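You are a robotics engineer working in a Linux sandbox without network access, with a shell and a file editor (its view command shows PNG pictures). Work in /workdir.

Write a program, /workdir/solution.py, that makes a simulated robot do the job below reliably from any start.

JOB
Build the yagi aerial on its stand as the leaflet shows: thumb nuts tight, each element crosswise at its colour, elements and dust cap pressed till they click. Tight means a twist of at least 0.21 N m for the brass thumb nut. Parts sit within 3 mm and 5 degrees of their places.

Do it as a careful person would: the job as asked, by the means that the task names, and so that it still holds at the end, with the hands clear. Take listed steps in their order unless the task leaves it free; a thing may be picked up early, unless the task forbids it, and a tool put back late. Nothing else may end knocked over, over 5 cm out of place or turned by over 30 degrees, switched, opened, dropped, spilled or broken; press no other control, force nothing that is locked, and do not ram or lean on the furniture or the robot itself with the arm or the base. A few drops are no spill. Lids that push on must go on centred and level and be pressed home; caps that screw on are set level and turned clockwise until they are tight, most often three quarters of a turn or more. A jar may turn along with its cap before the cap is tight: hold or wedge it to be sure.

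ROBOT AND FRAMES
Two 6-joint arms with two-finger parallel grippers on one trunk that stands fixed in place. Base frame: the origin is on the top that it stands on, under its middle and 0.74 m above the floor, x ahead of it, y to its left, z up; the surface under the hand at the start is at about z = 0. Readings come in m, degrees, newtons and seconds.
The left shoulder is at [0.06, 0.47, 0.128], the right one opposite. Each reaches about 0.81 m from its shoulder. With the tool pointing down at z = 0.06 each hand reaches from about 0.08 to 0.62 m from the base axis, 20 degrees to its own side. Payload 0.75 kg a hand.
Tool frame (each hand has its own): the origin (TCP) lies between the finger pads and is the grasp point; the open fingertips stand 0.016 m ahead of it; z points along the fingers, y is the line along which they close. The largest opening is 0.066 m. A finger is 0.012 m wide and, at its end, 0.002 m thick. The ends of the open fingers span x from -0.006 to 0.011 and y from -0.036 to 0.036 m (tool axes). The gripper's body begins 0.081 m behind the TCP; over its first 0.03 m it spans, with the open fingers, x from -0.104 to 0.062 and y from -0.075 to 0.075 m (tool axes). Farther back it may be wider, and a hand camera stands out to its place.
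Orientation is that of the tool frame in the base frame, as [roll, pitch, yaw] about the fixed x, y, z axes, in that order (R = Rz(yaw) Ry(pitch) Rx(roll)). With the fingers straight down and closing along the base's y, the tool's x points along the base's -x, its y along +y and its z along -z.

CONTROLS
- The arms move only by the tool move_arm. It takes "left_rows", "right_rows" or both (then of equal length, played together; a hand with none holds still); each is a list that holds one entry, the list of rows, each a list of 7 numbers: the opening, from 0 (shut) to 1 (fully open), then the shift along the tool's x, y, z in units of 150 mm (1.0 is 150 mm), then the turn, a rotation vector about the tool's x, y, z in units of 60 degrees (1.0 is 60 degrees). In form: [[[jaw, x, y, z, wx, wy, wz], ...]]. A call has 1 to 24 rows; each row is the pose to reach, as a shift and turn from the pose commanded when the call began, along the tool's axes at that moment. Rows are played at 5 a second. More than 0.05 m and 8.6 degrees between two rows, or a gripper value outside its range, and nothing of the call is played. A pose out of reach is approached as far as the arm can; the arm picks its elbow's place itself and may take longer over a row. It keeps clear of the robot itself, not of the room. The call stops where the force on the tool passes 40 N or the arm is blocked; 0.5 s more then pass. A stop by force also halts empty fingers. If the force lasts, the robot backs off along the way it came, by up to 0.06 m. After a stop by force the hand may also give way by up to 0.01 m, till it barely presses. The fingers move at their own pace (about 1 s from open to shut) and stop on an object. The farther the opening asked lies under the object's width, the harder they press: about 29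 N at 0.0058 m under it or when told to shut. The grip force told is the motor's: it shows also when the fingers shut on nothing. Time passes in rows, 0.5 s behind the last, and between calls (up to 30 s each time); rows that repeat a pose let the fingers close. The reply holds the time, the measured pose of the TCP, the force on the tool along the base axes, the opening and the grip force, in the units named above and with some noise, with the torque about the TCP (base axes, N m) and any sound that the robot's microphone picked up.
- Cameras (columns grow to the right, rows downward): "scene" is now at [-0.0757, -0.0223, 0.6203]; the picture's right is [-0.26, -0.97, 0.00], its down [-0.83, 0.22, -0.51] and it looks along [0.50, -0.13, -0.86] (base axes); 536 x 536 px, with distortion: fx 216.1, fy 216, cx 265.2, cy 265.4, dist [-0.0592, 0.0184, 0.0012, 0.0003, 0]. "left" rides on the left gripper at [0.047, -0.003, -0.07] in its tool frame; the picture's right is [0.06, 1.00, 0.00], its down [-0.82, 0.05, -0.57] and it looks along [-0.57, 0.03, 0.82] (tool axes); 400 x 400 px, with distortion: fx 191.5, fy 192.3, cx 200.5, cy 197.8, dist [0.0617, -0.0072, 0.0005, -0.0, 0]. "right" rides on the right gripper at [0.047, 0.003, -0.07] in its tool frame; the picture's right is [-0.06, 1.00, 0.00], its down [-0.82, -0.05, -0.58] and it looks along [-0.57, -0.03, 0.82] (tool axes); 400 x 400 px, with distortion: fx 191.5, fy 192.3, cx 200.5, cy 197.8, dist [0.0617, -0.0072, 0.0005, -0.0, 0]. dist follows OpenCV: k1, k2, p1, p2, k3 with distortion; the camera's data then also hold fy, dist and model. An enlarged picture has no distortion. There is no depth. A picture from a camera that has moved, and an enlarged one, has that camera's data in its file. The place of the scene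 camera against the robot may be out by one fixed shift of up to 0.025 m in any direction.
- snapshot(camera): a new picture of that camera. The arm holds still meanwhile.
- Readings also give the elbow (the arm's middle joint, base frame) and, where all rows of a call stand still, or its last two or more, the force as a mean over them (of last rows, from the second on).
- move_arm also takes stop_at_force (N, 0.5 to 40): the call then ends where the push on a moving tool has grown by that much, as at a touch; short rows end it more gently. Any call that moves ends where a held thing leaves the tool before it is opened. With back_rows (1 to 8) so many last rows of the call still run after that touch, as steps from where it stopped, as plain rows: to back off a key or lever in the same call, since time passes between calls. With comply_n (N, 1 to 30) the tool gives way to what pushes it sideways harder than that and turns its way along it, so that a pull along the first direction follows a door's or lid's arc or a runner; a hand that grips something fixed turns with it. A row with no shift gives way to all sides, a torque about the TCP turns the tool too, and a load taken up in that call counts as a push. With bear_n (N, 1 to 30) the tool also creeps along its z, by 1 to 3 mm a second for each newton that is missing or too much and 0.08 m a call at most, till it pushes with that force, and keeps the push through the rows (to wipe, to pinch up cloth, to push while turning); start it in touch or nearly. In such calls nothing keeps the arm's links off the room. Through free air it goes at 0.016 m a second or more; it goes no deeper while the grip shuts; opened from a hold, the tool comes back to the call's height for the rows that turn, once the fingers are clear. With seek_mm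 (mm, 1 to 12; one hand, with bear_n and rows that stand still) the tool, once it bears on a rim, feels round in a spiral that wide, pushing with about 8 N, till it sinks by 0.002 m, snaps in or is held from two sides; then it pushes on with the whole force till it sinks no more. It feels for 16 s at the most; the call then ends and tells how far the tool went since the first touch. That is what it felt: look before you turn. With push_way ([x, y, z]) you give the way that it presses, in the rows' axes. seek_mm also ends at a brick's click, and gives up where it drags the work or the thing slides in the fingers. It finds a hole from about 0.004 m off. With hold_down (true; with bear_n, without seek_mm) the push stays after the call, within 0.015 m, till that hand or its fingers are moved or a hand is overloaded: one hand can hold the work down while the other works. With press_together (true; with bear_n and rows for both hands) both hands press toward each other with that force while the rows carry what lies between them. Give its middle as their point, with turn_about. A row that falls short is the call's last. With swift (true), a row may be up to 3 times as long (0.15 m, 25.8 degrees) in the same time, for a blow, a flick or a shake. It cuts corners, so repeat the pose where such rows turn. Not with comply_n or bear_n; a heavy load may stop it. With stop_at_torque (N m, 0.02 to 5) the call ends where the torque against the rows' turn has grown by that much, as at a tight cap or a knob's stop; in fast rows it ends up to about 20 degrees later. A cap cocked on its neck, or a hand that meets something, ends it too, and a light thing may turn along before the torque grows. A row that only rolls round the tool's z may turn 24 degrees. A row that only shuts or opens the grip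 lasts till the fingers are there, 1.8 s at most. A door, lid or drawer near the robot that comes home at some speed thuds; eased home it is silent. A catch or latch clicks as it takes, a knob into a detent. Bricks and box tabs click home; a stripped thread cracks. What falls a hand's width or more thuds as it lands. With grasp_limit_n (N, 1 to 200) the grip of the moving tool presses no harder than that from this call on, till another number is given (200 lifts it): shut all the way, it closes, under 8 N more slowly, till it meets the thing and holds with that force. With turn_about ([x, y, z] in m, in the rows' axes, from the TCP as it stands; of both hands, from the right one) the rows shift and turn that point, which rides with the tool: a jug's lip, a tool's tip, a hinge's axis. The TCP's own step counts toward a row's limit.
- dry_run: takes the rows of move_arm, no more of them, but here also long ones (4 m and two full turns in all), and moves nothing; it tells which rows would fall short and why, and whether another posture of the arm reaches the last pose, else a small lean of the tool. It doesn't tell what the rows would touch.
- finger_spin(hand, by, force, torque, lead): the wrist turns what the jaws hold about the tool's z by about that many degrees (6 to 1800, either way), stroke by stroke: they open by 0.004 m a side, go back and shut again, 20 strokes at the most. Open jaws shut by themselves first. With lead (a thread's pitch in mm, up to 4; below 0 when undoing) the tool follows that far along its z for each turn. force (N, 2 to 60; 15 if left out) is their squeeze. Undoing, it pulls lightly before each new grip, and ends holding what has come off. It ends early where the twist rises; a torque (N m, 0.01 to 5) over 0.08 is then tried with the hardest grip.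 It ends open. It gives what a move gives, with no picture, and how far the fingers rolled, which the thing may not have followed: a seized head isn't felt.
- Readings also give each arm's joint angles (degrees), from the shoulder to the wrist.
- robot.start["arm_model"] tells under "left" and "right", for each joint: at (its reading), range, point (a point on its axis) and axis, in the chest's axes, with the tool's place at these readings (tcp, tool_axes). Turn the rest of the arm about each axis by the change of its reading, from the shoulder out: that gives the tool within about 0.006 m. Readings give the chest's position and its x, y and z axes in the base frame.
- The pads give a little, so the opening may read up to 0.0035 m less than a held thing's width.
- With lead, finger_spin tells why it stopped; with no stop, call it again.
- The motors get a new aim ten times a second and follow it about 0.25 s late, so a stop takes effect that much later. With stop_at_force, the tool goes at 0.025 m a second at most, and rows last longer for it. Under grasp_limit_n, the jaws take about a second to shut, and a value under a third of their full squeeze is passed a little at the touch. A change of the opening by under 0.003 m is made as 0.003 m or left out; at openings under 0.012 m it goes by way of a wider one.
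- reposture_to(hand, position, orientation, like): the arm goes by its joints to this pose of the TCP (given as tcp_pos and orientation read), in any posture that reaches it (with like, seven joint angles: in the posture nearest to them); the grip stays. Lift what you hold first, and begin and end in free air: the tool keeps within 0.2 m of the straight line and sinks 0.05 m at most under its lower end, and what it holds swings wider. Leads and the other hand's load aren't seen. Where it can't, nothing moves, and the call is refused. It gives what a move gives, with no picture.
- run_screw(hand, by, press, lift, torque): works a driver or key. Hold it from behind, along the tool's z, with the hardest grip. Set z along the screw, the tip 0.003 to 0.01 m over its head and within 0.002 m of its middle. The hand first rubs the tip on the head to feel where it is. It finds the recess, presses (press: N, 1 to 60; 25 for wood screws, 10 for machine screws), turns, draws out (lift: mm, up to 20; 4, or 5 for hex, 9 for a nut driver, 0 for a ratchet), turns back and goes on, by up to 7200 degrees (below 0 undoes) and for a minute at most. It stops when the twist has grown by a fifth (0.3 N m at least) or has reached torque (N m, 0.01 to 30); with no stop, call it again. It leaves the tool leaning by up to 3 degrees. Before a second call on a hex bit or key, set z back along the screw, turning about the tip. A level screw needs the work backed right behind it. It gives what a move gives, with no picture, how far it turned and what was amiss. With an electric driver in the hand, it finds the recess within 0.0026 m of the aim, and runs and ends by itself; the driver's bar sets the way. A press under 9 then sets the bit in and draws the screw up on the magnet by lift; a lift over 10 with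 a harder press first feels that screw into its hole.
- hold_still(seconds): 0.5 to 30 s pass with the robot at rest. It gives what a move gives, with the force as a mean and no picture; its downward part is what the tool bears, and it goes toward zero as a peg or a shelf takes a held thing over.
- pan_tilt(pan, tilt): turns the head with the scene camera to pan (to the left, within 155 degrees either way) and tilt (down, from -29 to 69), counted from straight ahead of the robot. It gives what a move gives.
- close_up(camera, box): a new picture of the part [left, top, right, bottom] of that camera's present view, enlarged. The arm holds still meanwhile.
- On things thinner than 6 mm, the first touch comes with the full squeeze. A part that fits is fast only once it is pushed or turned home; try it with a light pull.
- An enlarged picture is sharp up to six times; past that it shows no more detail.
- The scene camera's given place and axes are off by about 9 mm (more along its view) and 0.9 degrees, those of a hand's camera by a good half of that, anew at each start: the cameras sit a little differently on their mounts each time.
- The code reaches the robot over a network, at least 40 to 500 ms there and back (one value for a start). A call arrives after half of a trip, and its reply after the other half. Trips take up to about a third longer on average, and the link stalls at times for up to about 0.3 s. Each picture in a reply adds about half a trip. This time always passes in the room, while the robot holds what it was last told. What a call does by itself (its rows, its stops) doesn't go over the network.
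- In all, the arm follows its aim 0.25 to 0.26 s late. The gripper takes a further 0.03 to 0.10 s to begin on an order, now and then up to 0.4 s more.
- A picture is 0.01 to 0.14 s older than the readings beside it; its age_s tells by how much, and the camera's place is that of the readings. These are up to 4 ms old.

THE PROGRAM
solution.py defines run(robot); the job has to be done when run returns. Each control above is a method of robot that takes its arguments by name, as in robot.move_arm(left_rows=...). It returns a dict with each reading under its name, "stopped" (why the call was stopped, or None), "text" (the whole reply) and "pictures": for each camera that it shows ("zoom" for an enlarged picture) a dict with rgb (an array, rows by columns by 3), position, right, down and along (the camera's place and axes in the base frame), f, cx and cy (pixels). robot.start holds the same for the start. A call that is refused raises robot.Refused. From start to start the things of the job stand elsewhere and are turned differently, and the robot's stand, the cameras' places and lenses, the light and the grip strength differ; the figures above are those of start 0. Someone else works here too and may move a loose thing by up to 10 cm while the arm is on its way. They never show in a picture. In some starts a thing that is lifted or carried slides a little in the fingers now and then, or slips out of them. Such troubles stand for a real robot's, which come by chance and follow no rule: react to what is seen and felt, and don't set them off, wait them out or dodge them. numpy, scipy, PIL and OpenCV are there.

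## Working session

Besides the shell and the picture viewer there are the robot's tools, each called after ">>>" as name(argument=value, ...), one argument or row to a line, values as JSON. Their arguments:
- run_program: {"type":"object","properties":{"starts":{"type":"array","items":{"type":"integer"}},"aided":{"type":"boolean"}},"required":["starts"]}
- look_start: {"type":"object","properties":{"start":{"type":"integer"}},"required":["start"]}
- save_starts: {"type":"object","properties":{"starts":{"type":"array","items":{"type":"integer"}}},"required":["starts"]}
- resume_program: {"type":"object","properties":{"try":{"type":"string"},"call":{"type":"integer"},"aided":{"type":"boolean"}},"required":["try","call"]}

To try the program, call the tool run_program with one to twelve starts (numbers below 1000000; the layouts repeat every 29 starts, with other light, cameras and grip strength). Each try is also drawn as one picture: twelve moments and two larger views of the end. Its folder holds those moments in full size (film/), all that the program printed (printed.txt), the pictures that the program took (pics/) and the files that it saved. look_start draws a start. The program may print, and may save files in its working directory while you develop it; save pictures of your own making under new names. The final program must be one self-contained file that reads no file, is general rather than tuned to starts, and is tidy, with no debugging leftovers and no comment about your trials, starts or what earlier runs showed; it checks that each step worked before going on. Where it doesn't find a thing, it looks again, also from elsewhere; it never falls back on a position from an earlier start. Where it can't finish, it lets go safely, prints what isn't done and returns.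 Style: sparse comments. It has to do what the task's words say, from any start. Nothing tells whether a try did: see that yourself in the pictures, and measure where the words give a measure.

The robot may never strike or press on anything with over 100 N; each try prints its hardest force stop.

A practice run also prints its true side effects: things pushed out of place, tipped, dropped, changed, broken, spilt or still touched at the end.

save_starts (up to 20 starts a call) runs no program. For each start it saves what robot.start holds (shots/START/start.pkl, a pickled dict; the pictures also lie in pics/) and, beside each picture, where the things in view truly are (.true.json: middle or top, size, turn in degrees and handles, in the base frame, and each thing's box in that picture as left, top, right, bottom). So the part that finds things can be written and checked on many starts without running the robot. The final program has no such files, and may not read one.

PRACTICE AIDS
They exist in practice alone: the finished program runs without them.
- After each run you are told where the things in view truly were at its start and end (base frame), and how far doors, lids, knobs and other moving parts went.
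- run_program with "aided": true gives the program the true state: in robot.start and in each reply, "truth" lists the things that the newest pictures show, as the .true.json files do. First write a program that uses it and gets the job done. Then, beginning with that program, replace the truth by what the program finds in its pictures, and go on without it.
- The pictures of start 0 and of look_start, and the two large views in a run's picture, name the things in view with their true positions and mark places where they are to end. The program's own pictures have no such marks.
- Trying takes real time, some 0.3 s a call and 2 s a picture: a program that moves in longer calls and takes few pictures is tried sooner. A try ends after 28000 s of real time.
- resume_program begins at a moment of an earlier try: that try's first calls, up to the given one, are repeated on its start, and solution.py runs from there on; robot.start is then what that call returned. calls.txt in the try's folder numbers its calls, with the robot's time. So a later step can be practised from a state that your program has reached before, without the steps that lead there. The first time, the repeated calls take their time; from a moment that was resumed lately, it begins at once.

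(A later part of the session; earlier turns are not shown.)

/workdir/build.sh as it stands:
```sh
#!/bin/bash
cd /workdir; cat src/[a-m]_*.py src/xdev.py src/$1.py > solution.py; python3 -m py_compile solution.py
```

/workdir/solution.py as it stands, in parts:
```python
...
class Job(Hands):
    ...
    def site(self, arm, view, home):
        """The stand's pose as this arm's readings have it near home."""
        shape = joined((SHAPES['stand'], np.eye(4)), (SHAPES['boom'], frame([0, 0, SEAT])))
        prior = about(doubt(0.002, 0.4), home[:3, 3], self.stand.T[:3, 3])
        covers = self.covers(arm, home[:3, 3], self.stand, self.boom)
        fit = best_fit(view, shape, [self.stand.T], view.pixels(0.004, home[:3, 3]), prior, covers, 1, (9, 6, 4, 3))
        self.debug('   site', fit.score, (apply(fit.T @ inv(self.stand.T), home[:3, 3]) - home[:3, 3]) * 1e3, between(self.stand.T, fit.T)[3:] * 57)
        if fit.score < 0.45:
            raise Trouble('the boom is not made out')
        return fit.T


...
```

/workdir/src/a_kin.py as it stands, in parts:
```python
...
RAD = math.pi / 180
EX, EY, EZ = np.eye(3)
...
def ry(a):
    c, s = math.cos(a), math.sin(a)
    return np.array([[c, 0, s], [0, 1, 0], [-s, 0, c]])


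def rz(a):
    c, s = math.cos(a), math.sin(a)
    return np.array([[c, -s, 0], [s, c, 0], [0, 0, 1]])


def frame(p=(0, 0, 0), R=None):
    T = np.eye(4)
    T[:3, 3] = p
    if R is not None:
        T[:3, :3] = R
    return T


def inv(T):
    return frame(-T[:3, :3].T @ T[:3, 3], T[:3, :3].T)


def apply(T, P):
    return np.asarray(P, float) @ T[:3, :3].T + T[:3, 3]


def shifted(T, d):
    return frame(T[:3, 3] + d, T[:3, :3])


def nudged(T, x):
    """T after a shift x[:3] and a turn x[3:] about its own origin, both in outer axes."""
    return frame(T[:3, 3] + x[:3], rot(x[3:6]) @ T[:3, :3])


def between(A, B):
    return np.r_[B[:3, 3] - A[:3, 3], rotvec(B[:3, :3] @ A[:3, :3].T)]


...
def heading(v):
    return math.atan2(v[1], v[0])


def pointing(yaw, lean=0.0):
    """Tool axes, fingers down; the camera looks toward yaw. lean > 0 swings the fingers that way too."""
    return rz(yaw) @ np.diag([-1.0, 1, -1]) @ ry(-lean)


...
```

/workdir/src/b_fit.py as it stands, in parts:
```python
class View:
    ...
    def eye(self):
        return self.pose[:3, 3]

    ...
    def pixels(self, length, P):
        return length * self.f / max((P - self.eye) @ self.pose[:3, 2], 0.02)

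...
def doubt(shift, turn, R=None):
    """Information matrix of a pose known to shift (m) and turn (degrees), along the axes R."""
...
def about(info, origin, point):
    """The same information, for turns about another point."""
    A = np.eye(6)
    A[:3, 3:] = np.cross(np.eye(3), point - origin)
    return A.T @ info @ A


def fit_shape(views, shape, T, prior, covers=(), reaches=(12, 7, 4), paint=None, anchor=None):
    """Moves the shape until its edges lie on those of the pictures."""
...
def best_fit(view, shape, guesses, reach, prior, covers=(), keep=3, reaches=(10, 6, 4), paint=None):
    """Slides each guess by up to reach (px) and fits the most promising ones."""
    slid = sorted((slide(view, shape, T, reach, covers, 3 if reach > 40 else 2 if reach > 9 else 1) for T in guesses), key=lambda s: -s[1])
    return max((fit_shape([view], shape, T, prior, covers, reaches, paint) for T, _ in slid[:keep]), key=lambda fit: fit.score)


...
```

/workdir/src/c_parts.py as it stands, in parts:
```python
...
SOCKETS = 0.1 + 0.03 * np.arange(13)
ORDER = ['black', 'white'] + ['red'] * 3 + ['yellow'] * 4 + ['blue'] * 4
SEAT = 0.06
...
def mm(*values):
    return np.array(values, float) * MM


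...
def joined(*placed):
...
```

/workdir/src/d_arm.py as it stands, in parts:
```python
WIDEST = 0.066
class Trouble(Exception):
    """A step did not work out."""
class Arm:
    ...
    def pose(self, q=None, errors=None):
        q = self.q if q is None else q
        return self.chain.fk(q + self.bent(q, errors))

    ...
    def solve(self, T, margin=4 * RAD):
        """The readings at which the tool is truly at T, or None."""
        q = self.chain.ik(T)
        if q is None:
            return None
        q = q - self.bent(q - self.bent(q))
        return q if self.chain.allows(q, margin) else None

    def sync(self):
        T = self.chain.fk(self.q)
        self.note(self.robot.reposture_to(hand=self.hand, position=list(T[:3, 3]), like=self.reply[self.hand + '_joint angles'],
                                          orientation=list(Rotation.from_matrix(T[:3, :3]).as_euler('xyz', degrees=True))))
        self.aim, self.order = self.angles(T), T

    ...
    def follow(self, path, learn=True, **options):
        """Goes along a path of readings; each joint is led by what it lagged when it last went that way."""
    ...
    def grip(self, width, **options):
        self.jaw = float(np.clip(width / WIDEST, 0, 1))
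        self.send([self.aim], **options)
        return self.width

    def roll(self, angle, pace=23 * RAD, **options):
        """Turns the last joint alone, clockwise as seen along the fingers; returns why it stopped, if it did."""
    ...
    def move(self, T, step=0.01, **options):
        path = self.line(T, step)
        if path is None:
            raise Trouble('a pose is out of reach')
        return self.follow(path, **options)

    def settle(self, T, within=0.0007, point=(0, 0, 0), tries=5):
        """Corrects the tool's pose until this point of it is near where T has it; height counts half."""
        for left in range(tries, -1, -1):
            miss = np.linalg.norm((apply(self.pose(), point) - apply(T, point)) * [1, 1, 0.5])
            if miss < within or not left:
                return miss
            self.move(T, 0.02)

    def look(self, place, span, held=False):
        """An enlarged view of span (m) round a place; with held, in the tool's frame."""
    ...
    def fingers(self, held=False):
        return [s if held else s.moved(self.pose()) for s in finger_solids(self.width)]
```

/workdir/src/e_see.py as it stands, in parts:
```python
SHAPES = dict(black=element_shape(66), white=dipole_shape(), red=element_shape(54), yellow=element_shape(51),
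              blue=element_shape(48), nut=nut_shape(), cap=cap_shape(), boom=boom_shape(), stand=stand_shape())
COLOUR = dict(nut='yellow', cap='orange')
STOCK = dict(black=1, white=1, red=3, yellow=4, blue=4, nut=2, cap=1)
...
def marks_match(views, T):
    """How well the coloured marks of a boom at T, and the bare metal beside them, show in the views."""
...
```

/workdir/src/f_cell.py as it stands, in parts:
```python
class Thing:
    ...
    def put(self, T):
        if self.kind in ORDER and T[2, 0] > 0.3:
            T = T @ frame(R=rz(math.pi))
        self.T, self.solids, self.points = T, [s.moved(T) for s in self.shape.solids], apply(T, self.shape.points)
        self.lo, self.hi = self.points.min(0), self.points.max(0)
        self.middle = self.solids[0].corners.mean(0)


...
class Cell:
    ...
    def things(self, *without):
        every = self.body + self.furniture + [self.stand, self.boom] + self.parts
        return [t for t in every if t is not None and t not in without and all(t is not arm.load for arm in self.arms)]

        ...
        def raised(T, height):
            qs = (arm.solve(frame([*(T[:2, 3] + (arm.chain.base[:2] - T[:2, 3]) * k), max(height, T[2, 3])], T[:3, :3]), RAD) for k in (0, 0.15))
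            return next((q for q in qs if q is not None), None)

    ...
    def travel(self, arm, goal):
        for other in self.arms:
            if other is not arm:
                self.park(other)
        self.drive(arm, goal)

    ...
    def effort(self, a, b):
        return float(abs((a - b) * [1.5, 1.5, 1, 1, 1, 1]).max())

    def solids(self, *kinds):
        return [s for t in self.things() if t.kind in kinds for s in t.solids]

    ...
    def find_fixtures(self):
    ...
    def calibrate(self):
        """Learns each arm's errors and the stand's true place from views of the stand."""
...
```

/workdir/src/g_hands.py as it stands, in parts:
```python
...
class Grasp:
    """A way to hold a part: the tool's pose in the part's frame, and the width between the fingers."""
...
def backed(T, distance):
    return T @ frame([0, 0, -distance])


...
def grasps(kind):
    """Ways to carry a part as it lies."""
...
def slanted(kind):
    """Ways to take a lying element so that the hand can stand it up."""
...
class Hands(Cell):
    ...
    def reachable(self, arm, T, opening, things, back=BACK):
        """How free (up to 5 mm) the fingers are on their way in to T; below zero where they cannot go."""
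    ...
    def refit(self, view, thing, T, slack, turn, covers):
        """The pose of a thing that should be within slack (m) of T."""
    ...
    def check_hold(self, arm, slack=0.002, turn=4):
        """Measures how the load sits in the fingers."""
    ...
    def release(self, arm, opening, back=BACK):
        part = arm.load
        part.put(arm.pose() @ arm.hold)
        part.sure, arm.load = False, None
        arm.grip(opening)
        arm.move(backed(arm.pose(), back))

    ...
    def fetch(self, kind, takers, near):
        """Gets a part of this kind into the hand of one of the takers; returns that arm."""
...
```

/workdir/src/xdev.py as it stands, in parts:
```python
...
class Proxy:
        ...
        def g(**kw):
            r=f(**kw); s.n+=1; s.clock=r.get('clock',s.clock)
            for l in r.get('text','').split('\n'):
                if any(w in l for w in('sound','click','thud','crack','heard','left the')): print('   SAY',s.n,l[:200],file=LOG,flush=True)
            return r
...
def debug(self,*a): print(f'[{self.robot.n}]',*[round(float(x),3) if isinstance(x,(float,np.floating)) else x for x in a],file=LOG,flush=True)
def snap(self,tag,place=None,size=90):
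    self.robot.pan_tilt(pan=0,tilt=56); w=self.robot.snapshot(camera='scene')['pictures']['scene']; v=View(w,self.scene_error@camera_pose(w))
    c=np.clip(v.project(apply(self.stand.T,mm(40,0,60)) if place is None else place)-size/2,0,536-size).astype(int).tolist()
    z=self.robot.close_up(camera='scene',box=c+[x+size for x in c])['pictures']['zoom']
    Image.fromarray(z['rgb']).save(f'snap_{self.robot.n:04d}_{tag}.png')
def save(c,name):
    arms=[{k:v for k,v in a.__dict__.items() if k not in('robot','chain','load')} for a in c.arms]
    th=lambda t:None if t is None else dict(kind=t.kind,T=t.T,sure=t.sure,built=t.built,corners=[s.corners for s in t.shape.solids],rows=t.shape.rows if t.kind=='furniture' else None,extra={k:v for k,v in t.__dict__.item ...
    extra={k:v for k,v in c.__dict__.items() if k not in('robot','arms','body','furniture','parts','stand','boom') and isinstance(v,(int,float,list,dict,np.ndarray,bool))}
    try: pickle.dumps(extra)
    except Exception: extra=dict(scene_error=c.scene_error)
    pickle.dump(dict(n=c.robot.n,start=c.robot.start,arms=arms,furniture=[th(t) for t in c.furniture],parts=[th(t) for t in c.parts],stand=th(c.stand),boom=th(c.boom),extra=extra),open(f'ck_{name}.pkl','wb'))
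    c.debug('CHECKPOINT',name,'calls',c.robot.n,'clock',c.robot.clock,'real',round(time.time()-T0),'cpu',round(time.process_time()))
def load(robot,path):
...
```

```bash
cd /workdir && cat > src/h_job.py <<'E'


class Job(Hands):
    """The steps of the leaflet."""

    def __init__(self, robot):
        super().__init__(robot)
        self.lost = []

    def seat(self):
        return self.stand.T @ frame([0, 0, SEAT])

    def boom_fit(self, arm, T, xs, slack, turn, held=False):
        """The boom's pose from views of the stretches at xs."""
        views = [arm.look(apply(T, [x, 0, 0]), span, held) for x, span in xs]
        covers = arm.fingers(held)
        guesses = [T @ frame([shift, 0, 0]) for shift in ((-0.02, 0, 0.02) if slack > 0.006 else (0,))]
        prior = about(doubt(slack, turn, T[:3, :3]), apply(T, [xs[0][0], 0, 0]), T[:3, 3])
        fits = [best_fit(views[0], SHAPES['boom'], [G], views[0].pixels(min(2 * slack, 0.014), apply(T, [xs[0][0], 0, 0])), prior, covers) for G in guesses]
        fit = max(fits, key=lambda fit: fit.score + 0.03 * marks_match(views, fit.T))
        return fit_shape(views, SHAPES['boom'], fit.T, prior, covers, (8, 5, 3), anchor=T)

    def boom_grasp(self):
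        boom, seat, options = self.boom, self.seat(), []
        for arm, x, tilt, side in itertools.product(self.arms, (228, 213, 243), (0, 15, -15, 28, -28), (1, -1)):
            grasp = Grasp(mm(x, 0, -15 + 5 * abs(math.sin(tilt * RAD))), ry(tilt * RAD) @ -EZ, EY * side, 22)
            ends = [arm.solve(T @ grasp.T) for T in (boom.T, seat, raised(seat, 0.05))]
            if all(q is not None and q[2] > 0.4 for q in ends):
                cost = abs(x - 228) / 10 + abs(tilt) / 20 + 3 * (side > 0) + max(0, 1.0 - min(q[2] for q in ends))
                options.append((cost, arm, grasp))
        for _, arm, grasp in sorted(options, key=lambda o: o[0]):
            if self.reachable(arm, boom.T @ grasp.T, grasp.opening, self.things(boom)) > 0.003:
                return arm, grasp
        raise Trouble('there is no way to take the boom')

    def boom_views(self, hold):
        """The stretches of the boom that the camera of a hand with this hold shows."""
        x, ahead = inv(hold)[0, 3], -np.sign(hold[0, 0])
        return [(x + 0.02 * ahead, 0.11), (x + 0.16 * ahead, 0.1)]

    def check_boom_hold(self, arm):
        fit = self.boom_fit(arm, arm.hold, self.boom_views(arm.hold), 0.003, (1, 3, 1), True)
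        self.debug('   hold', fit.score, between(arm.hold, fit.T) * [1e3, 1e3, 1e3, 57, 57, 57])
        if fit.score < 0.4 or arm.width < 0.015:
            raise Trouble('the boom has slipped')
        arm.hold = fit.T

    def take_boom(self):
        boom = self.boom
        arm, grasp = self.boom_grasp()
        self.debug('boom', arm.hand, grasp.T[:3, 3])
        arm.jaw = 1.0
        self.travel(arm, arm.solve(backed(boom.T @ grasp.T, 0.07), 0))
        for distance, slack in ((0.03, 0.012), (0.012, 0.003)):
            fit = self.boom_fit(arm, boom.T, [(x, span * 1.4) for x, span in self.boom_views(inv(grasp.T))], slack, (0.5, 0.5, 2))
            self.debug('   fit', fit.score, between(boom.T, fit.T) * [1e3, 1e3, 1e3, 57, 57, 57])
            if fit.score < 0.45:
                raise Trouble('the boom is not where it was')
            boom.put(fit.T)
            arm.move(backed(boom.T @ grasp.T, distance))
            arm.jaw = grasp.opening / WIDEST
        arm.settle(backed(boom.T @ grasp.T, 0.012), 0.001)
        arm.move(boom.T @ grasp.T, 0.004)
        arm.grip(0)
        arm.load, arm.hold = boom, inv(arm.pose()) @ boom.T
        arm.move(raised(arm.pose(), 0.05))
        self.check_boom_hold(arm)
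        return arm

    def wiggle(self, arm, T, top, bottom, radius, turns=3):
        """Lowers the load toward T along a spiral, so that it finds its way in."""
        shares = np.linspace(0, 1, 8 * turns + 1)[1:]
        offsets = [rz(2 * math.pi * turns * t) @ EX * radius * min(1, 2.5 * t, 8 * (1 - t)) + EZ * (top + (bottom - top) * t) for t in shares]
        path = [arm.solve(shifted(T, d) @ inv(arm.hold), 0) for d in offsets]
        if any(q is None for q in path):
            raise Trouble('a pose is out of reach')
        return arm.follow(path, False)

    def mount_boom(self):
        arm, seat = self.take_boom(), self.seat()
        self.travel(arm, arm.solve(shifted(seat, seat[:3, :3] @ mm(0, -40, 50)) @ inv(arm.hold), 0))
        self.check_boom_hold(arm)
        views = [arm.look(apply(self.stand.T, p), span) for p, span in ((mm(30, 0, 55), 0.09), (mm(130, 0, 20), 0.18))]
        fit = fit_shape(views, SHAPES['stand'], self.stand.T, about(doubt((0.0015, 0.0015, 0.0007), 0.2), arm.pose()[:3, 3], self.stand.T[:3, 3]),
                        self.covers(arm, seat[:3, 3], self.stand), (10, 6, 4))
        self.debug('   stand', fit.score, between(self.stand.T, fit.T) * [1e3, 1e3, 1e3, 57, 57, 57])
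        seat = fit.T @ frame([0, 0, SEAT]) if fit.score > 0.35 else seat
        arm.move(raised(seat, 0.047) @ inv(arm.hold))
        for radius in (0.0012, 0.0022, 0.0032, 0.0045):
            arm.move(raised(seat, 0.036) @ inv(arm.hold), 0.004)
            arm.settle(raised(seat, 0.036) @ inv(arm.hold), 0.0006, apply(arm.hold, mm(27, 0, -20)))
            self.wiggle(arm, seat, 0.033, 0.023, radius)
            self.check_boom_hold(arm)
            height = (inv(seat) @ arm.pose() @ arm.hold)[2, 3]
            self.debug('   wiggle', radius * 1e3, between(seat, arm.pose() @ arm.hold) * [1e3, 1e3, 1e3, 57, 57, 57])
            self.snap('wiggle')
            if height < 0.028:
                break
            arm.move(raised(arm.pose(), 0.012))
        else:
            raise Trouble('the boom does not go onto the studs')
        self.wiggle(arm, seat, 0.022, 0.0, 0.0006, 2)
        self.check_boom_hold(arm)
        self.debug('   down', between(seat, arm.pose() @ arm.hold) * [1e3, 1e3, 1e3, 57, 57, 57], arm.reply[arm.hand + '_wrist_force'])
        self.snap('down')
        views = self.boom_views(arm.hold)
        self.release(arm, 0.04)
        fit = self.boom_fit(arm, seat, [(x, span * 1.3) for x, span in views], 0.003, (1, 2, 1))
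        miss = abs(apply(inv(seat) @ fit.T, mm([0, 0, 0], [400, 0, 0])) - mm([0, 0, 0], [400, 0, 0]))
        self.debug('   seated', fit.score, miss * 1e3)
        self.boom.put(fit.T)
        if fit.score < 0.4 or miss[0].max() > 0.004 or miss[1].max() > 0.007:
            raise Trouble('the boom does not lie on the stand')
        self.boom.put(self.seat())
        self.boom.built = True

    def upright_poses(self, arm, home, hold, yaws):
        """Poses of a round part at home, one for each heading of the camera at which the arm gets it there."""
        found = []
        for yaw in yaws:
            T = home @ frame(R=rz(yaw * RAD - heading(-inv(hold)[:3, 0])))
            qs = [arm.solve(raised(T, height) @ inv(hold), 6 * RAD) for height in (0, 0.04)]
            if all(q is not None and q[2] > 0.45 for q in qs):
                found.append((qs[0][5] * arm.chain.side, T))
        return [T for _, T in sorted(found, key=lambda f: f[0])]

    def site(self, arm, place, span):
        """The shift of stand and boom near a place, as this arm's readings have it just now."""
        view = arm.look(place, span)
        prior = about(doubt(0.002, 0.4), place, self.stand.T[:3, 3])
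        fit = best_fit(view, MOUNTED, [self.stand.T], view.pixels(0.004, place), prior, self.covers(arm, place, self.stand, self.boom), 1, (9, 6, 4, 3))
        self.debug('   site', fit.score, (apply(fit.T @ inv(self.stand.T), place) - place) * 1e3, between(self.stand.T, fit.T)[3:] * 57)
        if fit.score < 0.4:
            raise Trouble('the boom is not made out')
        return fit.T @ inv(self.stand.T)

    def set_nut(self, x):
        home = self.seat() @ frame([x, 0, 0])
        vertical = [g for g in grasps('nut') if g.cost == 0]
        arms = [arm for arm in self.arms if self.upright_poses(arm, home, inv(vertical[0].T), range(0, 360, 90))]
        arm = self.fetch('nut', [(arm, g) for arm in arms for g in vertical], home[:3, 3])
        T = self.upright_poses(arm, home, arm.hold, range(0, 360, 15))[0]
        self.travel(arm, arm.solve(shifted(T, (T @ inv(arm.hold))[:3, 0] * 0.028 + EZ * 0.028) @ inv(arm.hold), 0))
        self.check_hold(arm)
        T = self.site(arm, home[:3, 3], 0.16) @ T
        arm.move(raised(T, 0.024) @ inv(arm.hold))
        for radius in (0.0005, 0.0015, 0.0025):
            arm.move(raised(T, 0.016) @ inv(arm.hold), 0.004)
            arm.settle(raised(T, 0.016) @ inv(arm.hold), 0.0006, arm.hold[:3, 3])
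            self.wiggle(arm, T, 0.013, 0.005, radius, 2)
            self.check_hold(arm)
            self.debug('   set', between(T, arm.pose() @ arm.hold) * [1e3, 1e3, 1e3, 57, 57, 57], arm.reply[arm.hand + '_wrist_force'])
            if (inv(T) @ arm.pose() @ arm.hold)[2, 3] < 0.0095:
                return arm, T
        raise Trouble('the nut does not go onto the stud')

    def find_nut(self, arm, nut):
        fit = self.refit(arm.look(nut.middle, 0.07), nut, nut.T, 0.003, 1, arm.fingers())
        if fit.score < 0.5:
            raise Trouble('the nut has left the stud')
        nut.put(frame(fit.T[:3, 3]))
        return nut.T[:3, 3]

    def screw(self, arm, seat):
        """Turns the held nut down in long strokes of the wrist."""
        nut, side, limit = arm.load, arm.chain.side, 165 * RAD
        centre = None
        for stroke in range(14):
            stop = arm.roll(limit - arm.q[5] * side, stop_at_torque=0.25)
            self.debug('   roll', stop, arm.q[5] / RAD, arm.reply[arm.hand + '_torque'], arm.reply[arm.hand + '_wrist_force'], arm.pose()[:3, 3] * 1e3, arm.reply['clock'])
            if arm.load:
                nut.put(arm.pose() @ arm.hold)
                arm.load = None
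            arm.grip(0.042)
            seen = self.find_nut(arm, nut)
            self.debug('   height', (seen - seat[:3, 3]) * 1e3)
            if stop:
                return
            if centre is None:
                at = arm.pose()[:3, 3]
                arm.roll(-math.pi)
                centre = (seen + self.find_nut(arm, nut)) / 2
                self.debug('   centre', (centre - seat[:3, 3]) * 1e3, (centre - seen) * 1e3)
            arm.roll(-limit - arm.q[5] * side)
            goal = frame([*centre[:2], seen[2] + 0.0195], pointing(heading(-arm.pose()[:3, 0])))
            self.debug('   settle', arm.settle(goal, 0.0007, tries=3) * 1e3)
            arm.grip(0)
E
python3 - <<'E'
s=open('/workdir/src/e_see.py').read()
s=s.replace("COLOUR = dict(","MOUNTED = joined((SHAPES['stand'], np.eye(4)), (SHAPES['boom'], frame([0, 0, SEAT])))\nCOLOUR = dict(")
open('/workdir/src/e_see.py','w').write(s)
E
cat > src/x5.py <<'E'
def run(robot):
    c=Job(Proxy(robot))
    for a in c.arms:
        a.sync(); T=a.pose(); a.move(shifted(T,[0,0,max(0.01,.27-T[2,3])]),.04)
    c.find_fixtures(); c.calibrate(); save(c,'cal')
    c.mount_boom(); c.snap('end'); save(c,'boom')
    arm,T=c.set_nut(0.0); c.snap('set')
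    c.screw(arm,T); c.snap('screwed')
E
./build.sh x5
```

```text
(no output)
```

>>> run_program(
  starts=[1],
  aided=true,
)

```text
start 1: the program crashed; ended at 203 s after 140 calls; force stops 0; side effects: yagi boom is still touched; picture: runs/023_start1/film.png
truly, at the start (base frame, m): aerial boom middle [0.378, 0.154, 0.01], turned -93.0 degrees; brass thumb nut middle [0.59, 0.279, 0.008], turned -62.0 degrees; brass thumb nut middle [0.498, 0.361, 0.008], turned -172.0 degrees; black reflector middle [0.158, 0.598, 0.006], turned -76.0 degrees; white dipole middle [0.162, 0.323, 0.008], turned -70.0 degrees; red director middle [0.208, 0.415, 0.006], turned 176.0 degrees; red director middle [0.234, 0.693, 0.006], turned 52.0 degrees; red director middle [0.32, -0.168, 0.009], turned 89.0 degrees; yellow director middle [0.47, 0.429, 0.006], turned 30.0 degrees; yellow director middle [0.166, 0.137, 0.006], turned -71.0 degrees; yellow director middle [0.366, -0.38, 0.006], turned 125.0 degrees; yellow director middle [0.208, -0.182, 0.006], turned -28.0 degrees; blue director middle [0.371, 0.616, 0.006], turned -164.0 degrees; blue director middle [0.395, -0.193, 0.006], turned 93.0 degrees; blue director middle [0.195, -0.432, 0.006], turned 70.0 degrees; blue director middle [0.401, -0.291, 0.006], turned 29.0 degrees
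truly, at the end (base frame, m): aerial boom middle [0.292, 0.102, 0.085], turned -90.0 degrees; brass thumb nut middle [0.59, 0.279, 0.008], turned -62.0 degrees; brass thumb nut middle [0.498, 0.361, 0.008], turned -172.0 degrees; black reflector middle [0.158, 0.598, 0.006], turned -76.0 degrees; white dipole middle [0.162, 0.323, 0.008], turned -70.0 degrees; red director middle [0.208, 0.415, 0.006], turned 176.0 degrees; red director middle [0.234, 0.693, 0.006], turned 52.0 degrees; red director middle [0.32, -0.168, 0.009], turned 89.0 degrees; yellow director middle [0.47, 0.429, 0.006], turned 30.0 degrees; yellow director middle [0.166, 0.137, 0.006], turned -71.0 degrees; yellow director middle [0.366, -0.38, 0.006], turned 125.0 degrees; yellow director middle [0.208, -0.182, 0.006], turned -28.0 degrees; blue director middle [0.371, 0.616, 0.006], turned -164.0 degrees; blue director middle [0.395, -0.193, 0.006], turned 93.0 degrees; blue director middle [0.195, -0.432, 0.006], turned 70.0 degrees; blue director middle [0.401, -0.291, 0.006], turned 29.0 degrees
Traceback (most recent call last):
  File "solution.py", line 1806, in run
    c.mount_boom(); c.snap('end'); save(c,'boom')
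    ~~~~~~~~~~~~^^
  File "solution.py", line 1673, in mount_boom
    raise Trouble('the boom does not go onto the studs')
<run_path>.Trouble: the boom does not go onto the studs
```

```bash
cd /workdir && grep -v " cal " $(ls -d runs/* | tail -1)/log.txt | cut -c1-260 
```

```text
[66] errors [array([ 1.55,  0.36, -0.67, -2.99, -2.25, -2.08,  0.  ,  0.01, -0.01,  0.29,  0.06,  0.  ,  1.12,  4.2 , -2.16,  0.14, -0.65,  0.06]), array([ 0.08,  0.36, -0.15, -0.85, -0.16,  1.33,  0.  , -0.06,  0.01,  0.17,  0.32, -0.  , -7.05,  4.58,  9.07, 
[66] resid [1.02 1.31 0.96 0.25 0.25 0.12]
[66] boom left [0.22 0.   0.  ]
[70]    fit 0.72 [ 1.05  0.69  3.03  0.43 -0.06 -0.02]
[73]    fit 0.723 [-0.35 -0.22  0.08  0.01 -0.04  0.  ]
[79]    hold 0.597 [ 0.57  0.65  1.08  0.07  0.38 -0.06]
[82]    hold 0.656 [ 0.07 -0.19 -0.06  0.1  -0.01  0.04]
[84]    stand 0.382 [ 1.21  0.88  0.28  0.02 -0.12  0.12]
[95]    hold 0.641 [  0.99   0.37 -13.97   0.06  -3.44  -0.06]
[95]    wiggle 1.2 [-0.13 -0.76 37.63  3.28 -0.3   0.08]
[109]    hold 0.642 [  1.68   0.16 -13.47   0.09  -3.37  -0.04]
[109]    wiggle 2.2 [-0.47 -1.11 36.98  3.21 -0.28 -0.02]
[122]    hold 0.653 [  2.19   0.46 -11.22   0.07  -2.83  -0.12]
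[122]    wiggle 3.2 [ 0.26 -1.42 36.2   2.46 -0.42 -0.01]
[136]    hold 0.654 [  3.05   0.36 -11.87   0.09  -3.    -0.06]
[136]    wiggle 4.5 [-0.16 -1.25 36.7   2.92 -0.32  0.16]
```

```bash
cd /workdir && python3 - <<'E'
s=open('src/h_job.py').read()
a=s.index('    def boom_grasp'); b=s.index('    def upright_poses')
s=s[:a]+'''    def boom_grasp(self, middle, goal):
        boom, options = self.boom, []
        for arm, shift, tilt, side in itertools.product(self.arms, (0, -12, 12), (0, 15, -15, 28, -28), (1, -1)):
            grasp = Grasp(mm(middle + shift, 0, -15 + 5 * abs(math.sin(tilt * RAD))), ry(tilt * RAD) @ -EZ, EY * side, 22)
            ends = [arm.solve(T @ grasp.T) for T in (boom.T, goal, raised(goal, 0.04))]
            if all(q is not None and q[2] > 0.4 for q in ends):
                cost = abs(shift) / 10 + abs(tilt) / 20 + 0.5 * (side > 0) + max(0, 1.0 - min(q[2] for q in ends))
                options.append((cost + 0.1 * self.effort(ends[0], ends[1]), arm, grasp))
        for _, arm, grasp in sorted(options, key=lambda o: o[0]):
            if self.reachable(arm, boom.T @ grasp.T, grasp.opening, self.things(boom)) > 0.003:
                return arm, grasp
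        raise Trouble('there is no way to take the boom')

    def boom_views(self, hold, scale=1.0):
        """The stretches of the boom that the camera of a hand with this hold shows."""
        x, ahead = inv(hold)[0, 3], -np.sign(hold[0, 0])
        return [(x + 0.01 * ahead, 0.13 * scale)] + [(x + 0.16 * ahead, 0.1 * scale)] * bool(0 < x + 0.16 * ahead < 0.46)

    def check_boom_hold(self, arm):
        fit = self.boom_fit(arm, arm.hold, self.boom_views(arm.hold), 0.003, (1, 3, 1), True)
        self.debug('   hold', fit.score, between(arm.hold, fit.T) * [1e3, 1e3, 1e3, 57, 57, 57])
        if fit.score < 0.35 or arm.width < 0.015:
            raise Trouble('the boom has slipped')
        arm.hold = fit.T

    def take_boom(self, middle, goal):
        """Grips the boom near middle (mm) so that the hand can bring it to goal."""
        boom = self.boom
        arm, grasp = self.boom_grasp(middle, goal)
        self.debug('boom', arm.hand, grasp.T[:3, 3] * 1e3, grasp.T[:3, 0])
        arm.jaw = 1.0
        self.travel(arm, arm.solve(backed(boom.T @ grasp.T, 0.07), 0))
        for distance, slack in ((0.035, 0.012), (0.02, 0.003)):
            fit = self.boom_fit(arm, boom.T, self.boom_views(inv(grasp.T), 1.5), slack, (1, 1, 2))
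            self.debug('   fit', fit.score, between(boom.T, fit.T) * [1e3, 1e3, 1e3, 57, 57, 57])
            if fit.score < 0.4:
                raise Trouble('the boom is not where it was')
            boom.put(fit.T)
            arm.move(backed(boom.T @ grasp.T, distance))
            arm.jaw = grasp.opening / WIDEST
        arm.move(boom.T @ grasp.T, 0.005)
        arm.settle(boom.T @ grasp.T, 0.001, tries=2)
        arm.grip(0)
        arm.load, arm.hold = boom, inv(arm.pose()) @ boom.T
        return arm

    def wiggle(self, arm, top, bottom, radius, turns=2):
        """Lowers the load from one pose to the other along a spiral, so that it finds its way in."""
        poses = [shifted(nudged(top, between(top, bottom) * t), rz(2 * math.pi * turns * t) @ EX * radius * min(1, 2.5 * t, 8 * (1 - t)))
                 for t in np.linspace(0, 1, 8 * turns + 1)[1:]]
        path = [arm.solve(T @ inv(arm.hold), 0) for T in poses]
        if any(q is None for q in path):
            raise Trouble('a pose is out of reach')
        return arm.follow(path, False)

    def sloping(self, seat, rise, along=0.0):
        """The boom with its far end on the rest block and its drilled end raised."""
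        pivot = frame(mm(55, 0, -17))
        return seat @ frame([along, 0, rise]) @ pivot @ frame(R=ry(math.atan2(rise, 0.353))) @ inv(pivot)

    def bring_boom(self):
        """Rests the boom on the stand, its holes short of the studs."""
        goal = self.sloping(self.seat(), 0.0323, 0.012)
        arm = self.take_boom(228, goal)
        arm.move(raised(arm.pose(), 0.05))
        self.check_boom_hold(arm)
        self.travel(arm, arm.solve(raised(goal, 0.025) @ inv(arm.hold), 0))
        self.check_boom_hold(arm)
        arm.move(raised(goal, 0.008) @ inv(arm.hold))
        arm.move(raised(goal, -0.001) @ inv(arm.hold), 0.002)
        self.check_boom_hold(arm)
        self.debug('   down', between(goal, arm.pose() @ arm.hold) * [1e3, 1e3, 1e3, 57, 57, 57], arm.reply[arm.hand + '_wrist_force'])
        self.release(arm, 0.04)

    def thread_boom(self):
        """Takes the resting boom between its holes and lets it down over the studs."""
        arm = self.take_boom(27, self.seat())
        studs, holes = apply(self.stand.T, mm(27, 0, 40)), mm(40, 0, -17)
        arm.move(raised(arm.pose(), 0.004), 0.002)
        for radius in (0.0004, 0.0015, 0.003):
            self.check_boom_hold(arm)
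            seat = self.site(arm, studs, 0.2, SHAPES['stand']) @ self.seat()
            above = self.sloping(seat, 0.0365)
            arm.move(above @ inv(arm.hold), 0.003)
            arm.settle(above @ inv(arm.hold), 0.0006, apply(arm.hold, holes))
            self.snap('above')
            self.wiggle(arm, above, self.sloping(seat, 0.023), radius)
            self.check_boom_hold(arm)
            self.debug('   wiggle', radius * 1e3, (apply(inv(seat) @ arm.pose() @ arm.hold, holes) - holes) * 1e3, arm.reply[arm.hand + '_wrist_force'])
            if (apply(inv(seat) @ arm.pose() @ arm.hold, holes) - holes)[2] < 0.0285:
                break
            arm.move(above @ inv(arm.hold), 0.003)
        else:
            raise Trouble('the boom does not go onto the studs')
        self.wiggle(arm, self.sloping(seat, 0.023), self.sloping(seat, -0.002), 0.0003)
        self.debug('   down', (apply(inv(seat) @ arm.pose() @ arm.hold, holes) - holes) * 1e3, arm.reply[arm.hand + '_wrist_force'])
        self.release(arm, 0.036)
        fit = self.boom_fit(arm, seat, [(0.035, 0.16)], 0.003, 1)
        miss = apply(inv(seat) @ fit.T, holes) - holes
        self.debug('   seated', fit.score, miss * 1e3, between(seat, fit.T)[3:] * 57)
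        self.boom.put(fit.T)
        if fit.score < 0.35 or abs(miss).max() > 0.0035:
            raise Trouble('the boom does not lie on the stand')
        self.boom.put(self.seat())
        self.boom.built = True

    def mount_boom(self):
        self.bring_boom()
        self.snap('rest')
        self.thread_boom()

'''+s[b:]
s=s.replace("def site(self, arm, place, span):","def site(self, arm, place, span, shape=MOUNTED):").replace("best_fit(view, MOUNTED, [self.stand.T]","best_fit(view, shape, [self.stand.T]")
s=s.replace("self.wiggle(arm, T, 0.013, 0.005, radius, 2)","self.wiggle(arm, raised(T, 0.014), raised(T, 0.005), radius)")
open('src/h_job.py','w').write(s)
E
cat > src/x6.py <<'E'
def run(robot):
    c=load(Proxy(robot),'/workdir/runs/023_start1/ck_cal.pkl')
    c.mount_boom(); c.snap('end'); save(c,'boom')
    arm,T=c.set_nut(0.0); c.snap('set')
    c.screw(arm,T); c.snap('screwed')
E
./build.sh x6
```

```text
(no output)
```

>>> resume_program(
  try="023_start1",
  call=66,
  aided=true,
)

```text
start 1: the program ran to its end; ended at 289 s after 127 calls; force stops 0; side effects: none; picture: runs/024_start1/film.png
truly, at the start (base frame, m): aerial boom middle [0.378, 0.154, 0.01], turned -93.0 degrees; brass thumb nut middle [0.59, 0.279, 0.008], turned -62.0 degrees; brass thumb nut middle [0.498, 0.361, 0.008], turned -172.0 degrees; black reflector middle [0.158, 0.598, 0.006], turned -76.0 degrees; white dipole middle [0.162, 0.323, 0.008], turned -70.0 degrees; red director middle [0.208, 0.415, 0.006], turned 176.0 degrees; red director middle [0.234, 0.693, 0.006], turned 52.0 degrees; red director middle [0.32, -0.168, 0.009], turned 89.0 degrees; yellow director middle [0.47, 0.429, 0.006], turned 30.0 degrees; yellow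 director middle [0.166, 0.137, 0.006], turned -71.0 degrees; yellow director middle [0.366, -0.38, 0.006], turned 125.0 degrees; yellow director middle [0.208, -0.182, 0.006], turned -28.0 degrees; blue director middle [0.371, 0.616, 0.006], turned -164.0 degrees; blue director middle [0.395, -0.193, 0.006], turned 93.0 degrees; blue director middle [0.195, -0.432, 0.006], turned 70.0 degrees; blue director middle [0.401, -0.291, 0.006], turned 29.0 degrees
truly, at the end (base frame, m): aerial boom middle [0.291, 0.1, 0.05], turned -90.0 degrees; brass thumb nut middle [0.59, 0.279, 0.008], turned -62.0 degrees; brass thumb nut middle [0.29, 0.328, 0.068], turned -151.0 degrees; black reflector middle [0.158, 0.598, 0.006], turned -76.0 degrees; white dipole middle [0.162, 0.323, 0.008], turned -70.0 degrees; red director middle [0.208, 0.415, 0.006], turned 176.0 degrees; red director middle [0.234, 0.693, 0.006], turned 52.0 degrees; red director middle [0.32, -0.168, 0.009], turned 89.0 degrees; yellow director middle [0.47, 0.429, 0.006], turned 30.0 degrees; yellow director middle [0.166, 0.137, 0.006], turned -71.0 degrees; yellow director middle [0.366, -0.38, 0.006], turned 125.0 degrees; yellow director middle [0.208, -0.182, 0.006], turned -28.0 degrees; blue director middle [0.371, 0.616, 0.006], turned -164.0 degrees; blue director middle [0.395, -0.193, 0.006], turned 93.0 degrees; blue director middle [0.195, -0.432, 0.006], turned 70.0 degrees; blue director middle [0.401, -0.291, 0.006], turned 29.0 degrees
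```

```bash
cd /workdir && grep -v " cal " $(ls -d runs/* | tail -1)/log.txt | cut -c1-260 
```

```text
[66] boom left [224.8   0.    1. ] [1. 0. 0.]
[70]    fit 0.727 [ 1.13  0.65  3.01  0.39 -0.1  -0.04]
[73]    fit 0.739 [ 0.02 -0.25 -0.13 -0.    0.03  0.  ]
[79]    hold 0.613 [ 0.53  0.69  0.21  0.12  0.17 -0.12]
[82]    hold 0.642 [ 0.13 -0.21 -0.02  0.04  0.03  0.07]
[86]    hold 0.654 [ 0.08  0.07 -0.83  0.04 -0.19 -0.  ]
[86]    down [-1.01  0.49  1.91  0.37  0.06  0.1 ] [3.1, -3.3, 12.2]
[91] boom left [23.8  0.   1. ] [1. 0. 0.]
[93]    fit 0.663 [ 0.09  1.21 -2.69  0.44  0.01 -0.04]
[95]    fit 0.681 [-0.12 -0.45  0.64  0.45 -0.01 -0.  ]
[100]    hold 0.707 [ 0.72  0.2  -0.35 -0.01 -1.05 -0.04]
[101]    site 0.797 [ 1.19 -0.34 -0.18] [ 0.01 -0.   -0.13]
[112]    hold 0.72 [ 0.45  0.01 -0.77 -0.   -0.99  0.  ]
[112]    wiggle 0.4 [-0.58 -0.45 23.02] [0.4, -2.4, 2.9]
[113]    down [-0.02 -0.66  0.57] [-1.0, -1.1, 20.1]
[116]    seated 0.555 [-2.25 -0.4  -1.01] [ 0.17 -0.    0.04]
[119] CHECKPOINT boom calls 119 clock 171.1 real 121 cpu 2
[121] fetch nut [507.64 360.27   8.11] cost 0.043
[123] pick nut left score 0.812 shift [-0.78 -0.34 -0.   -0.28 -0.3   0.01] low -2.193
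[125] pick nut left score 0.827 shift [-0.09  0.23  0.49  0.15 -0.26 -0.35] low -1.692
[130]    at [-0.21 -0.41 -1.53 -0.11  0.07  0.05] None
[131]    width 28.6 30.0
[133]    hold nut 0.755 [ 0.76  0.24 -0.82 -0.16  0.44  0.01]
[135]    hold nut 0.728 [-0.02 -0.13 -0.09  0.52 -0.81 -0.01]
[136]    site 0.476 [-0.43  0.5  -0.69] [ 0.08 -0.19  0.23]
[145]    hold nut 0.797 [-0.1  -0.03  0.33  0.55 -0.77 -0.  ]
[145]    set [-0.33  0.13  7.76  0.77  0.03  0.02] [-3.4, -0.8, 19.0]
[149]    roll None -164.245 [-0.13, -0.11, 0.02] [-3.4, 0.0, 9.5] [297.69 329.08  83.21] 212.6
[151]    height [-1.17 -0.36  6.19]
[153]    centre [ 0.06 -0.72  6.45] [ 1.23 -0.36  0.26]
[155]    settle 0.593
[157]    roll None -164.406 [-0.04, -0.1, 0.05] [-2.0, 1.0, -11.7] [298.75 328.5   86.22] 225.4
[159]    height [-0.73 -0.5   5.07]
[162]    settle 0.373
[164]    roll None -165.115 [0.07, 0.04, -0.02] [0.8, 0.3, 6.3] [297.95 328.81  82.71] 238.4
[166]    height [-0.77 -0.33  4.15]
[168]    settle 0.477
[170]    roll None -164.362 [-0.04, 0.12, 0.06] [1.8, -1.2, -9.5] [298.35 328.43  82.65] 250.0
[172]    height [-0.76 -0.51  2.41]
[174]    settle 0.493
[176]    roll None -164.366 [0.27, 0.12, 0.08] [1.4, -1.9, 2.4] [298.74 328.73  79.78] 262.0
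[178]    height [-0.83 -0.32  1.84]
[180]    settle 0.313
[182]    roll None -163.731 [-0.03, 0.33, 0.05] [10.9, -3.2, -3.2] [298.84 328.86  80.72] 273.8
[184]    height [-0.65 -0.5   0.66]
[186]    settle 0.425
[188]    roll stopped in row 12 (left hand): the torque grew by the amount asked; the commanded pose is now the measured one -41.477 [-0.16, -0.1, -0.4] [-6.1, 8.2, 5.9] [297.52 334.07  78.5 ] 284.7
[190]    height [ 0.74 -1.61  0.3 ]
```

```bash
cd /workdir && python3 - <<'E'
s=open('src/h_job.py').read()
s=s.replace("""        covers = arm.fingers(held)
        guesses""","""        covers = arm.fingers(held) + ([] if held else self.stand.solids[3:5])
        guesses""")
s=s.replace("""        if fit.score < 0.4:
            raise Trouble('the boom is not made out')
        return fit.T @ inv(self.stand.T)""","""        return fit.T @ inv(self.stand.T) if fit.score > 0.33 else np.eye(4)""")
a=s.index('    def screw')
s=s[:a]+'''    def screw(self, arm, nut, seat):
        """Turns the held nut down in long strokes of the wrist, till it stands on the boom and resists twice."""
        side, limit, centre, height, firm = arm.chain.side, 165 * RAD, None, 0.008, 0
        for stroke in range(16):
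            before = arm.q[5]
            stop = arm.roll(limit - before * side, (23 if height > 0.0028 else 6 if firm else 11) * RAD, stop_at_torque=0.28)
            turned, twist = abs(arm.q[5] - before), -arm.reply[arm.hand + '_torque'][2]
            self.debug('   roll', stop, turned / RAD, arm.reply[arm.hand + '_torque'], arm.reply[arm.hand + '_wrist_force'], arm.pose()[:3, 3] * 1e3, arm.reply['clock'])
            if arm.load:
                nut.put(arm.pose() @ arm.hold)
                arm.load = None
            arm.grip(0.044)
            seen = self.find_nut(arm, nut)
            height = seen[2] - seat[2, 3]
            self.debug('   height', (seen - seat[:3, 3]) * 1e3)
            firm = firm + 1 if stop and height < 0.0025 else 0
            if firm >= 2 and turned < 60 * RAD and twist > 0.21:
                return
            if centre is None:
                arm.roll(-math.pi)
                centre = (seen + self.find_nut(arm, nut)) / 2
            arm.roll(max(-limit - arm.q[5] * side, -math.pi / 2 if firm else -9))
            arm.settle(frame([*centre[:2], seen[2] + 0.0195], pointing(heading(-arm.pose()[:3, 0]))), 0.0007, tries=3)
            arm.grip(0)
        raise Trouble('the thumb nut does not get tight')

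    def fasten(self, x):
        arm, seat = self.set_nut(x)
        nut = arm.load
        self.screw(arm, nut, seat)
        arm.move(raised(arm.pose(), 0.03))
        nut.put(self.seat() @ frame([x, 0, 0]))
        nut.built = True

    def socket(self, slot):
        return self.seat() @ frame([SOCKETS[slot], 0, 0], rz(math.pi))

    def inserters(self, slot):
        """Each (arm, grasp) that can stand an element in this socket."""
        home, found = self.socket(slot), []
        for arm, grasp in itertools.product(self.arms, slanted(ORDER[slot])):
            qs = [arm.solve(raised(home, height) @ grasp.T, 7 * RAD) for height in (0, 0.04)]
            if all(q is not None and q[2] > 0.7 and q[4] > 0.3 for q in qs):
                found.append((arm, grasp))
        return found

    def boom_shift(self, arm, place, span):
        """The shift of the mounted boom near a place, as this arm's readings have it just now."""
        view = arm.look(place, span)
        prior = about(doubt(0.002, 0.5), place, self.boom.T[:3, 3])
        fit = best_fit(view, SHAPES['boom'], [self.boom.T], view.pixels(0.005, place), prior, self.covers(arm, place, self.boom), 1, (12, 8, 5, 3))
        self.debug('   boom', fit.score, (apply(fit.T @ inv(self.boom.T), place) - place) * 1e3, between(self.boom.T, fit.T)[3:] * 57)
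        if fit.score < 0.35:
            raise Trouble('the socket is not made out')
        return fit.T @ inv(self.boom.T)

    def insert(self, arm, slot):
        socket = self.socket(slot)
        self.travel(arm, arm.solve(raised(socket, 0.036) @ inv(arm.hold), 0))
        for radius in (0.0003, 0.0012, 0.002):
            for height in (0.024, 0.017):
                self.check_hold(arm)
                home = self.boom_shift(arm, apply(socket, mm(-10, 0, 0)), 0.075) @ socket
                arm.move(raised(home, height) @ inv(arm.hold), 0.004)
            self.debug('   settle', arm.settle(raised(home, 0.017) @ inv(arm.hold), 0.0007, apply(arm.hold, mm(0, 0, -12))) * 1e3)
            self.check_hold(arm)
            self.wiggle(arm, raised(home, 0.015), raised(home, 0.005), radius, 1)
            self.check_hold(arm)
            self.debug('   in', between(home, arm.pose() @ arm.hold) * [1e3, 1e3, 1e3, 57, 57, 57], arm.reply[arm.hand + '_wrist_force'])
            if (inv(home) @ arm.pose() @ arm.hold)[2, 3] < 0.009:
                return home
            arm.move(raised(arm.pose(), 0.014), 0.004)
        raise Trouble('the %s element does not go into its socket' % ORDER[slot])
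'''
open('src/h_job.py','w').write(s)
E
cat > src/x6.py <<'E'
def run(robot):
    c=load(Proxy(robot),'/workdir/runs/024_start1/ck_boom.pkl')
    c.fasten(0.0); c.fasten(0.055); save(c,'nuts')
    arm=c.fetch('black',c.inserters(0),c.socket(0)[:3,3]); save(c,'held')
    home=c.insert(arm,0); c.snap('in',home[:3,3])
    for h in (0.002,-0.002,-0.007,-0.012,-0.018):
        stop=arm.move(raised(home,h)@inv(arm.hold),0.002)
        c.check_hold(arm)
        c.debug('push',h,stop,between(home,arm.pose()@arm.hold)*[1e3,1e3,1e3,57,57,57],arm.reply[arm.hand+'_wrist_force'])
    c.debug(arm.reply['text'],list(arm.reply))
E
./build.sh x6
```

```text
(no output)
```

>>> resume_program(
  try="024_start1",
  call=119,
  aided=true,
)

```text
start 1: the program crashed; ended at 503 s after 193 calls; force stops 0; side effects: none; picture: runs/025_start1/film.png
truly, at the start (base frame, m): aerial boom middle [0.378, 0.154, 0.01], turned -93.0 degrees; brass thumb nut middle [0.59, 0.279, 0.008], turned -62.0 degrees; brass thumb nut middle [0.498, 0.361, 0.008], turned -172.0 degrees; black reflector middle [0.158, 0.598, 0.006], turned -76.0 degrees; white dipole middle [0.162, 0.323, 0.008], turned -70.0 degrees; red director middle [0.208, 0.415, 0.006], turned 176.0 degrees; red director middle [0.234, 0.693, 0.006], turned 52.0 degrees; red director middle [0.32, -0.168, 0.009], turned 89.0 degrees; yellow director middle [0.47, 0.429, 0.006], turned 30.0 degrees; yellow director middle [0.166, 0.137, 0.006], turned -71.0 degrees; yellow director middle [0.366, -0.38, 0.006], turned 125.0 degrees; yellow director middle [0.208, -0.182, 0.006], turned -28.0 degrees; blue director middle [0.371, 0.616, 0.006], turned -164.0 degrees; blue director middle [0.395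, -0.193, 0.006], turned 93.0 degrees; blue director middle [0.195, -0.432, 0.006], turned 70.0 degrees; blue director middle [0.401, -0.291, 0.006], turned 29.0 degrees
truly, at the end (base frame, m): aerial boom middle [0.291, 0.1, 0.05], turned -90.0 degrees; brass thumb nut middle [0.29, 0.273, 0.068], turned 114.0 degrees; brass thumb nut middle [0.29, 0.328, 0.068], turned -147.0 degrees; black reflector middle [0.158, 0.598, 0.006], turned -76.0 degrees; white dipole middle [0.162, 0.323, 0.008], turned -70.0 degrees; red director middle [0.208, 0.415, 0.006], turned 176.0 degrees; red director middle [0.234, 0.693, 0.006], turned 52.0 degrees; red director middle [0.32, -0.168, 0.009], turned 89.0 degrees; yellow director middle [0.47, 0.429, 0.006], turned 30.0 degrees; yellow director middle [0.166, 0.137, 0.006], turned -71.0 degrees; yellow director middle [0.366, -0.38, 0.006], turned 125.0 degrees; yellow director middle [0.208, -0.182, 0.006], turned -28.0 degrees; blue director middle [0.371, 0.616, 0.006], turned -164.0 degrees; blue director middle [0.395, -0.193, 0.006], turned 93.0 degrees; blue director middle [0.195, -0.432, 0.006], turned 70.0 degrees; blue director middle [0.401, -0.291, 0.006], turned 29.0 degrees
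Traceback (most recent call last):
  File "solution.py", line 1868, in run
    arm=c.fetch('black',c.inserters(0),c.socket(0)[:3,3]); save(c,'held')
  File "solution.py", line 1569, in fetch
    self.pick(arm, part, grasp)
    ~~~~~~~~~^^^^^^^^^^^^^^^^^^
  File "solution.py", line 1477, in pick
    raise Trouble('the %s part is not where it was' % part.kind)
<run_path>.Trouble: the black part is not where it was
```

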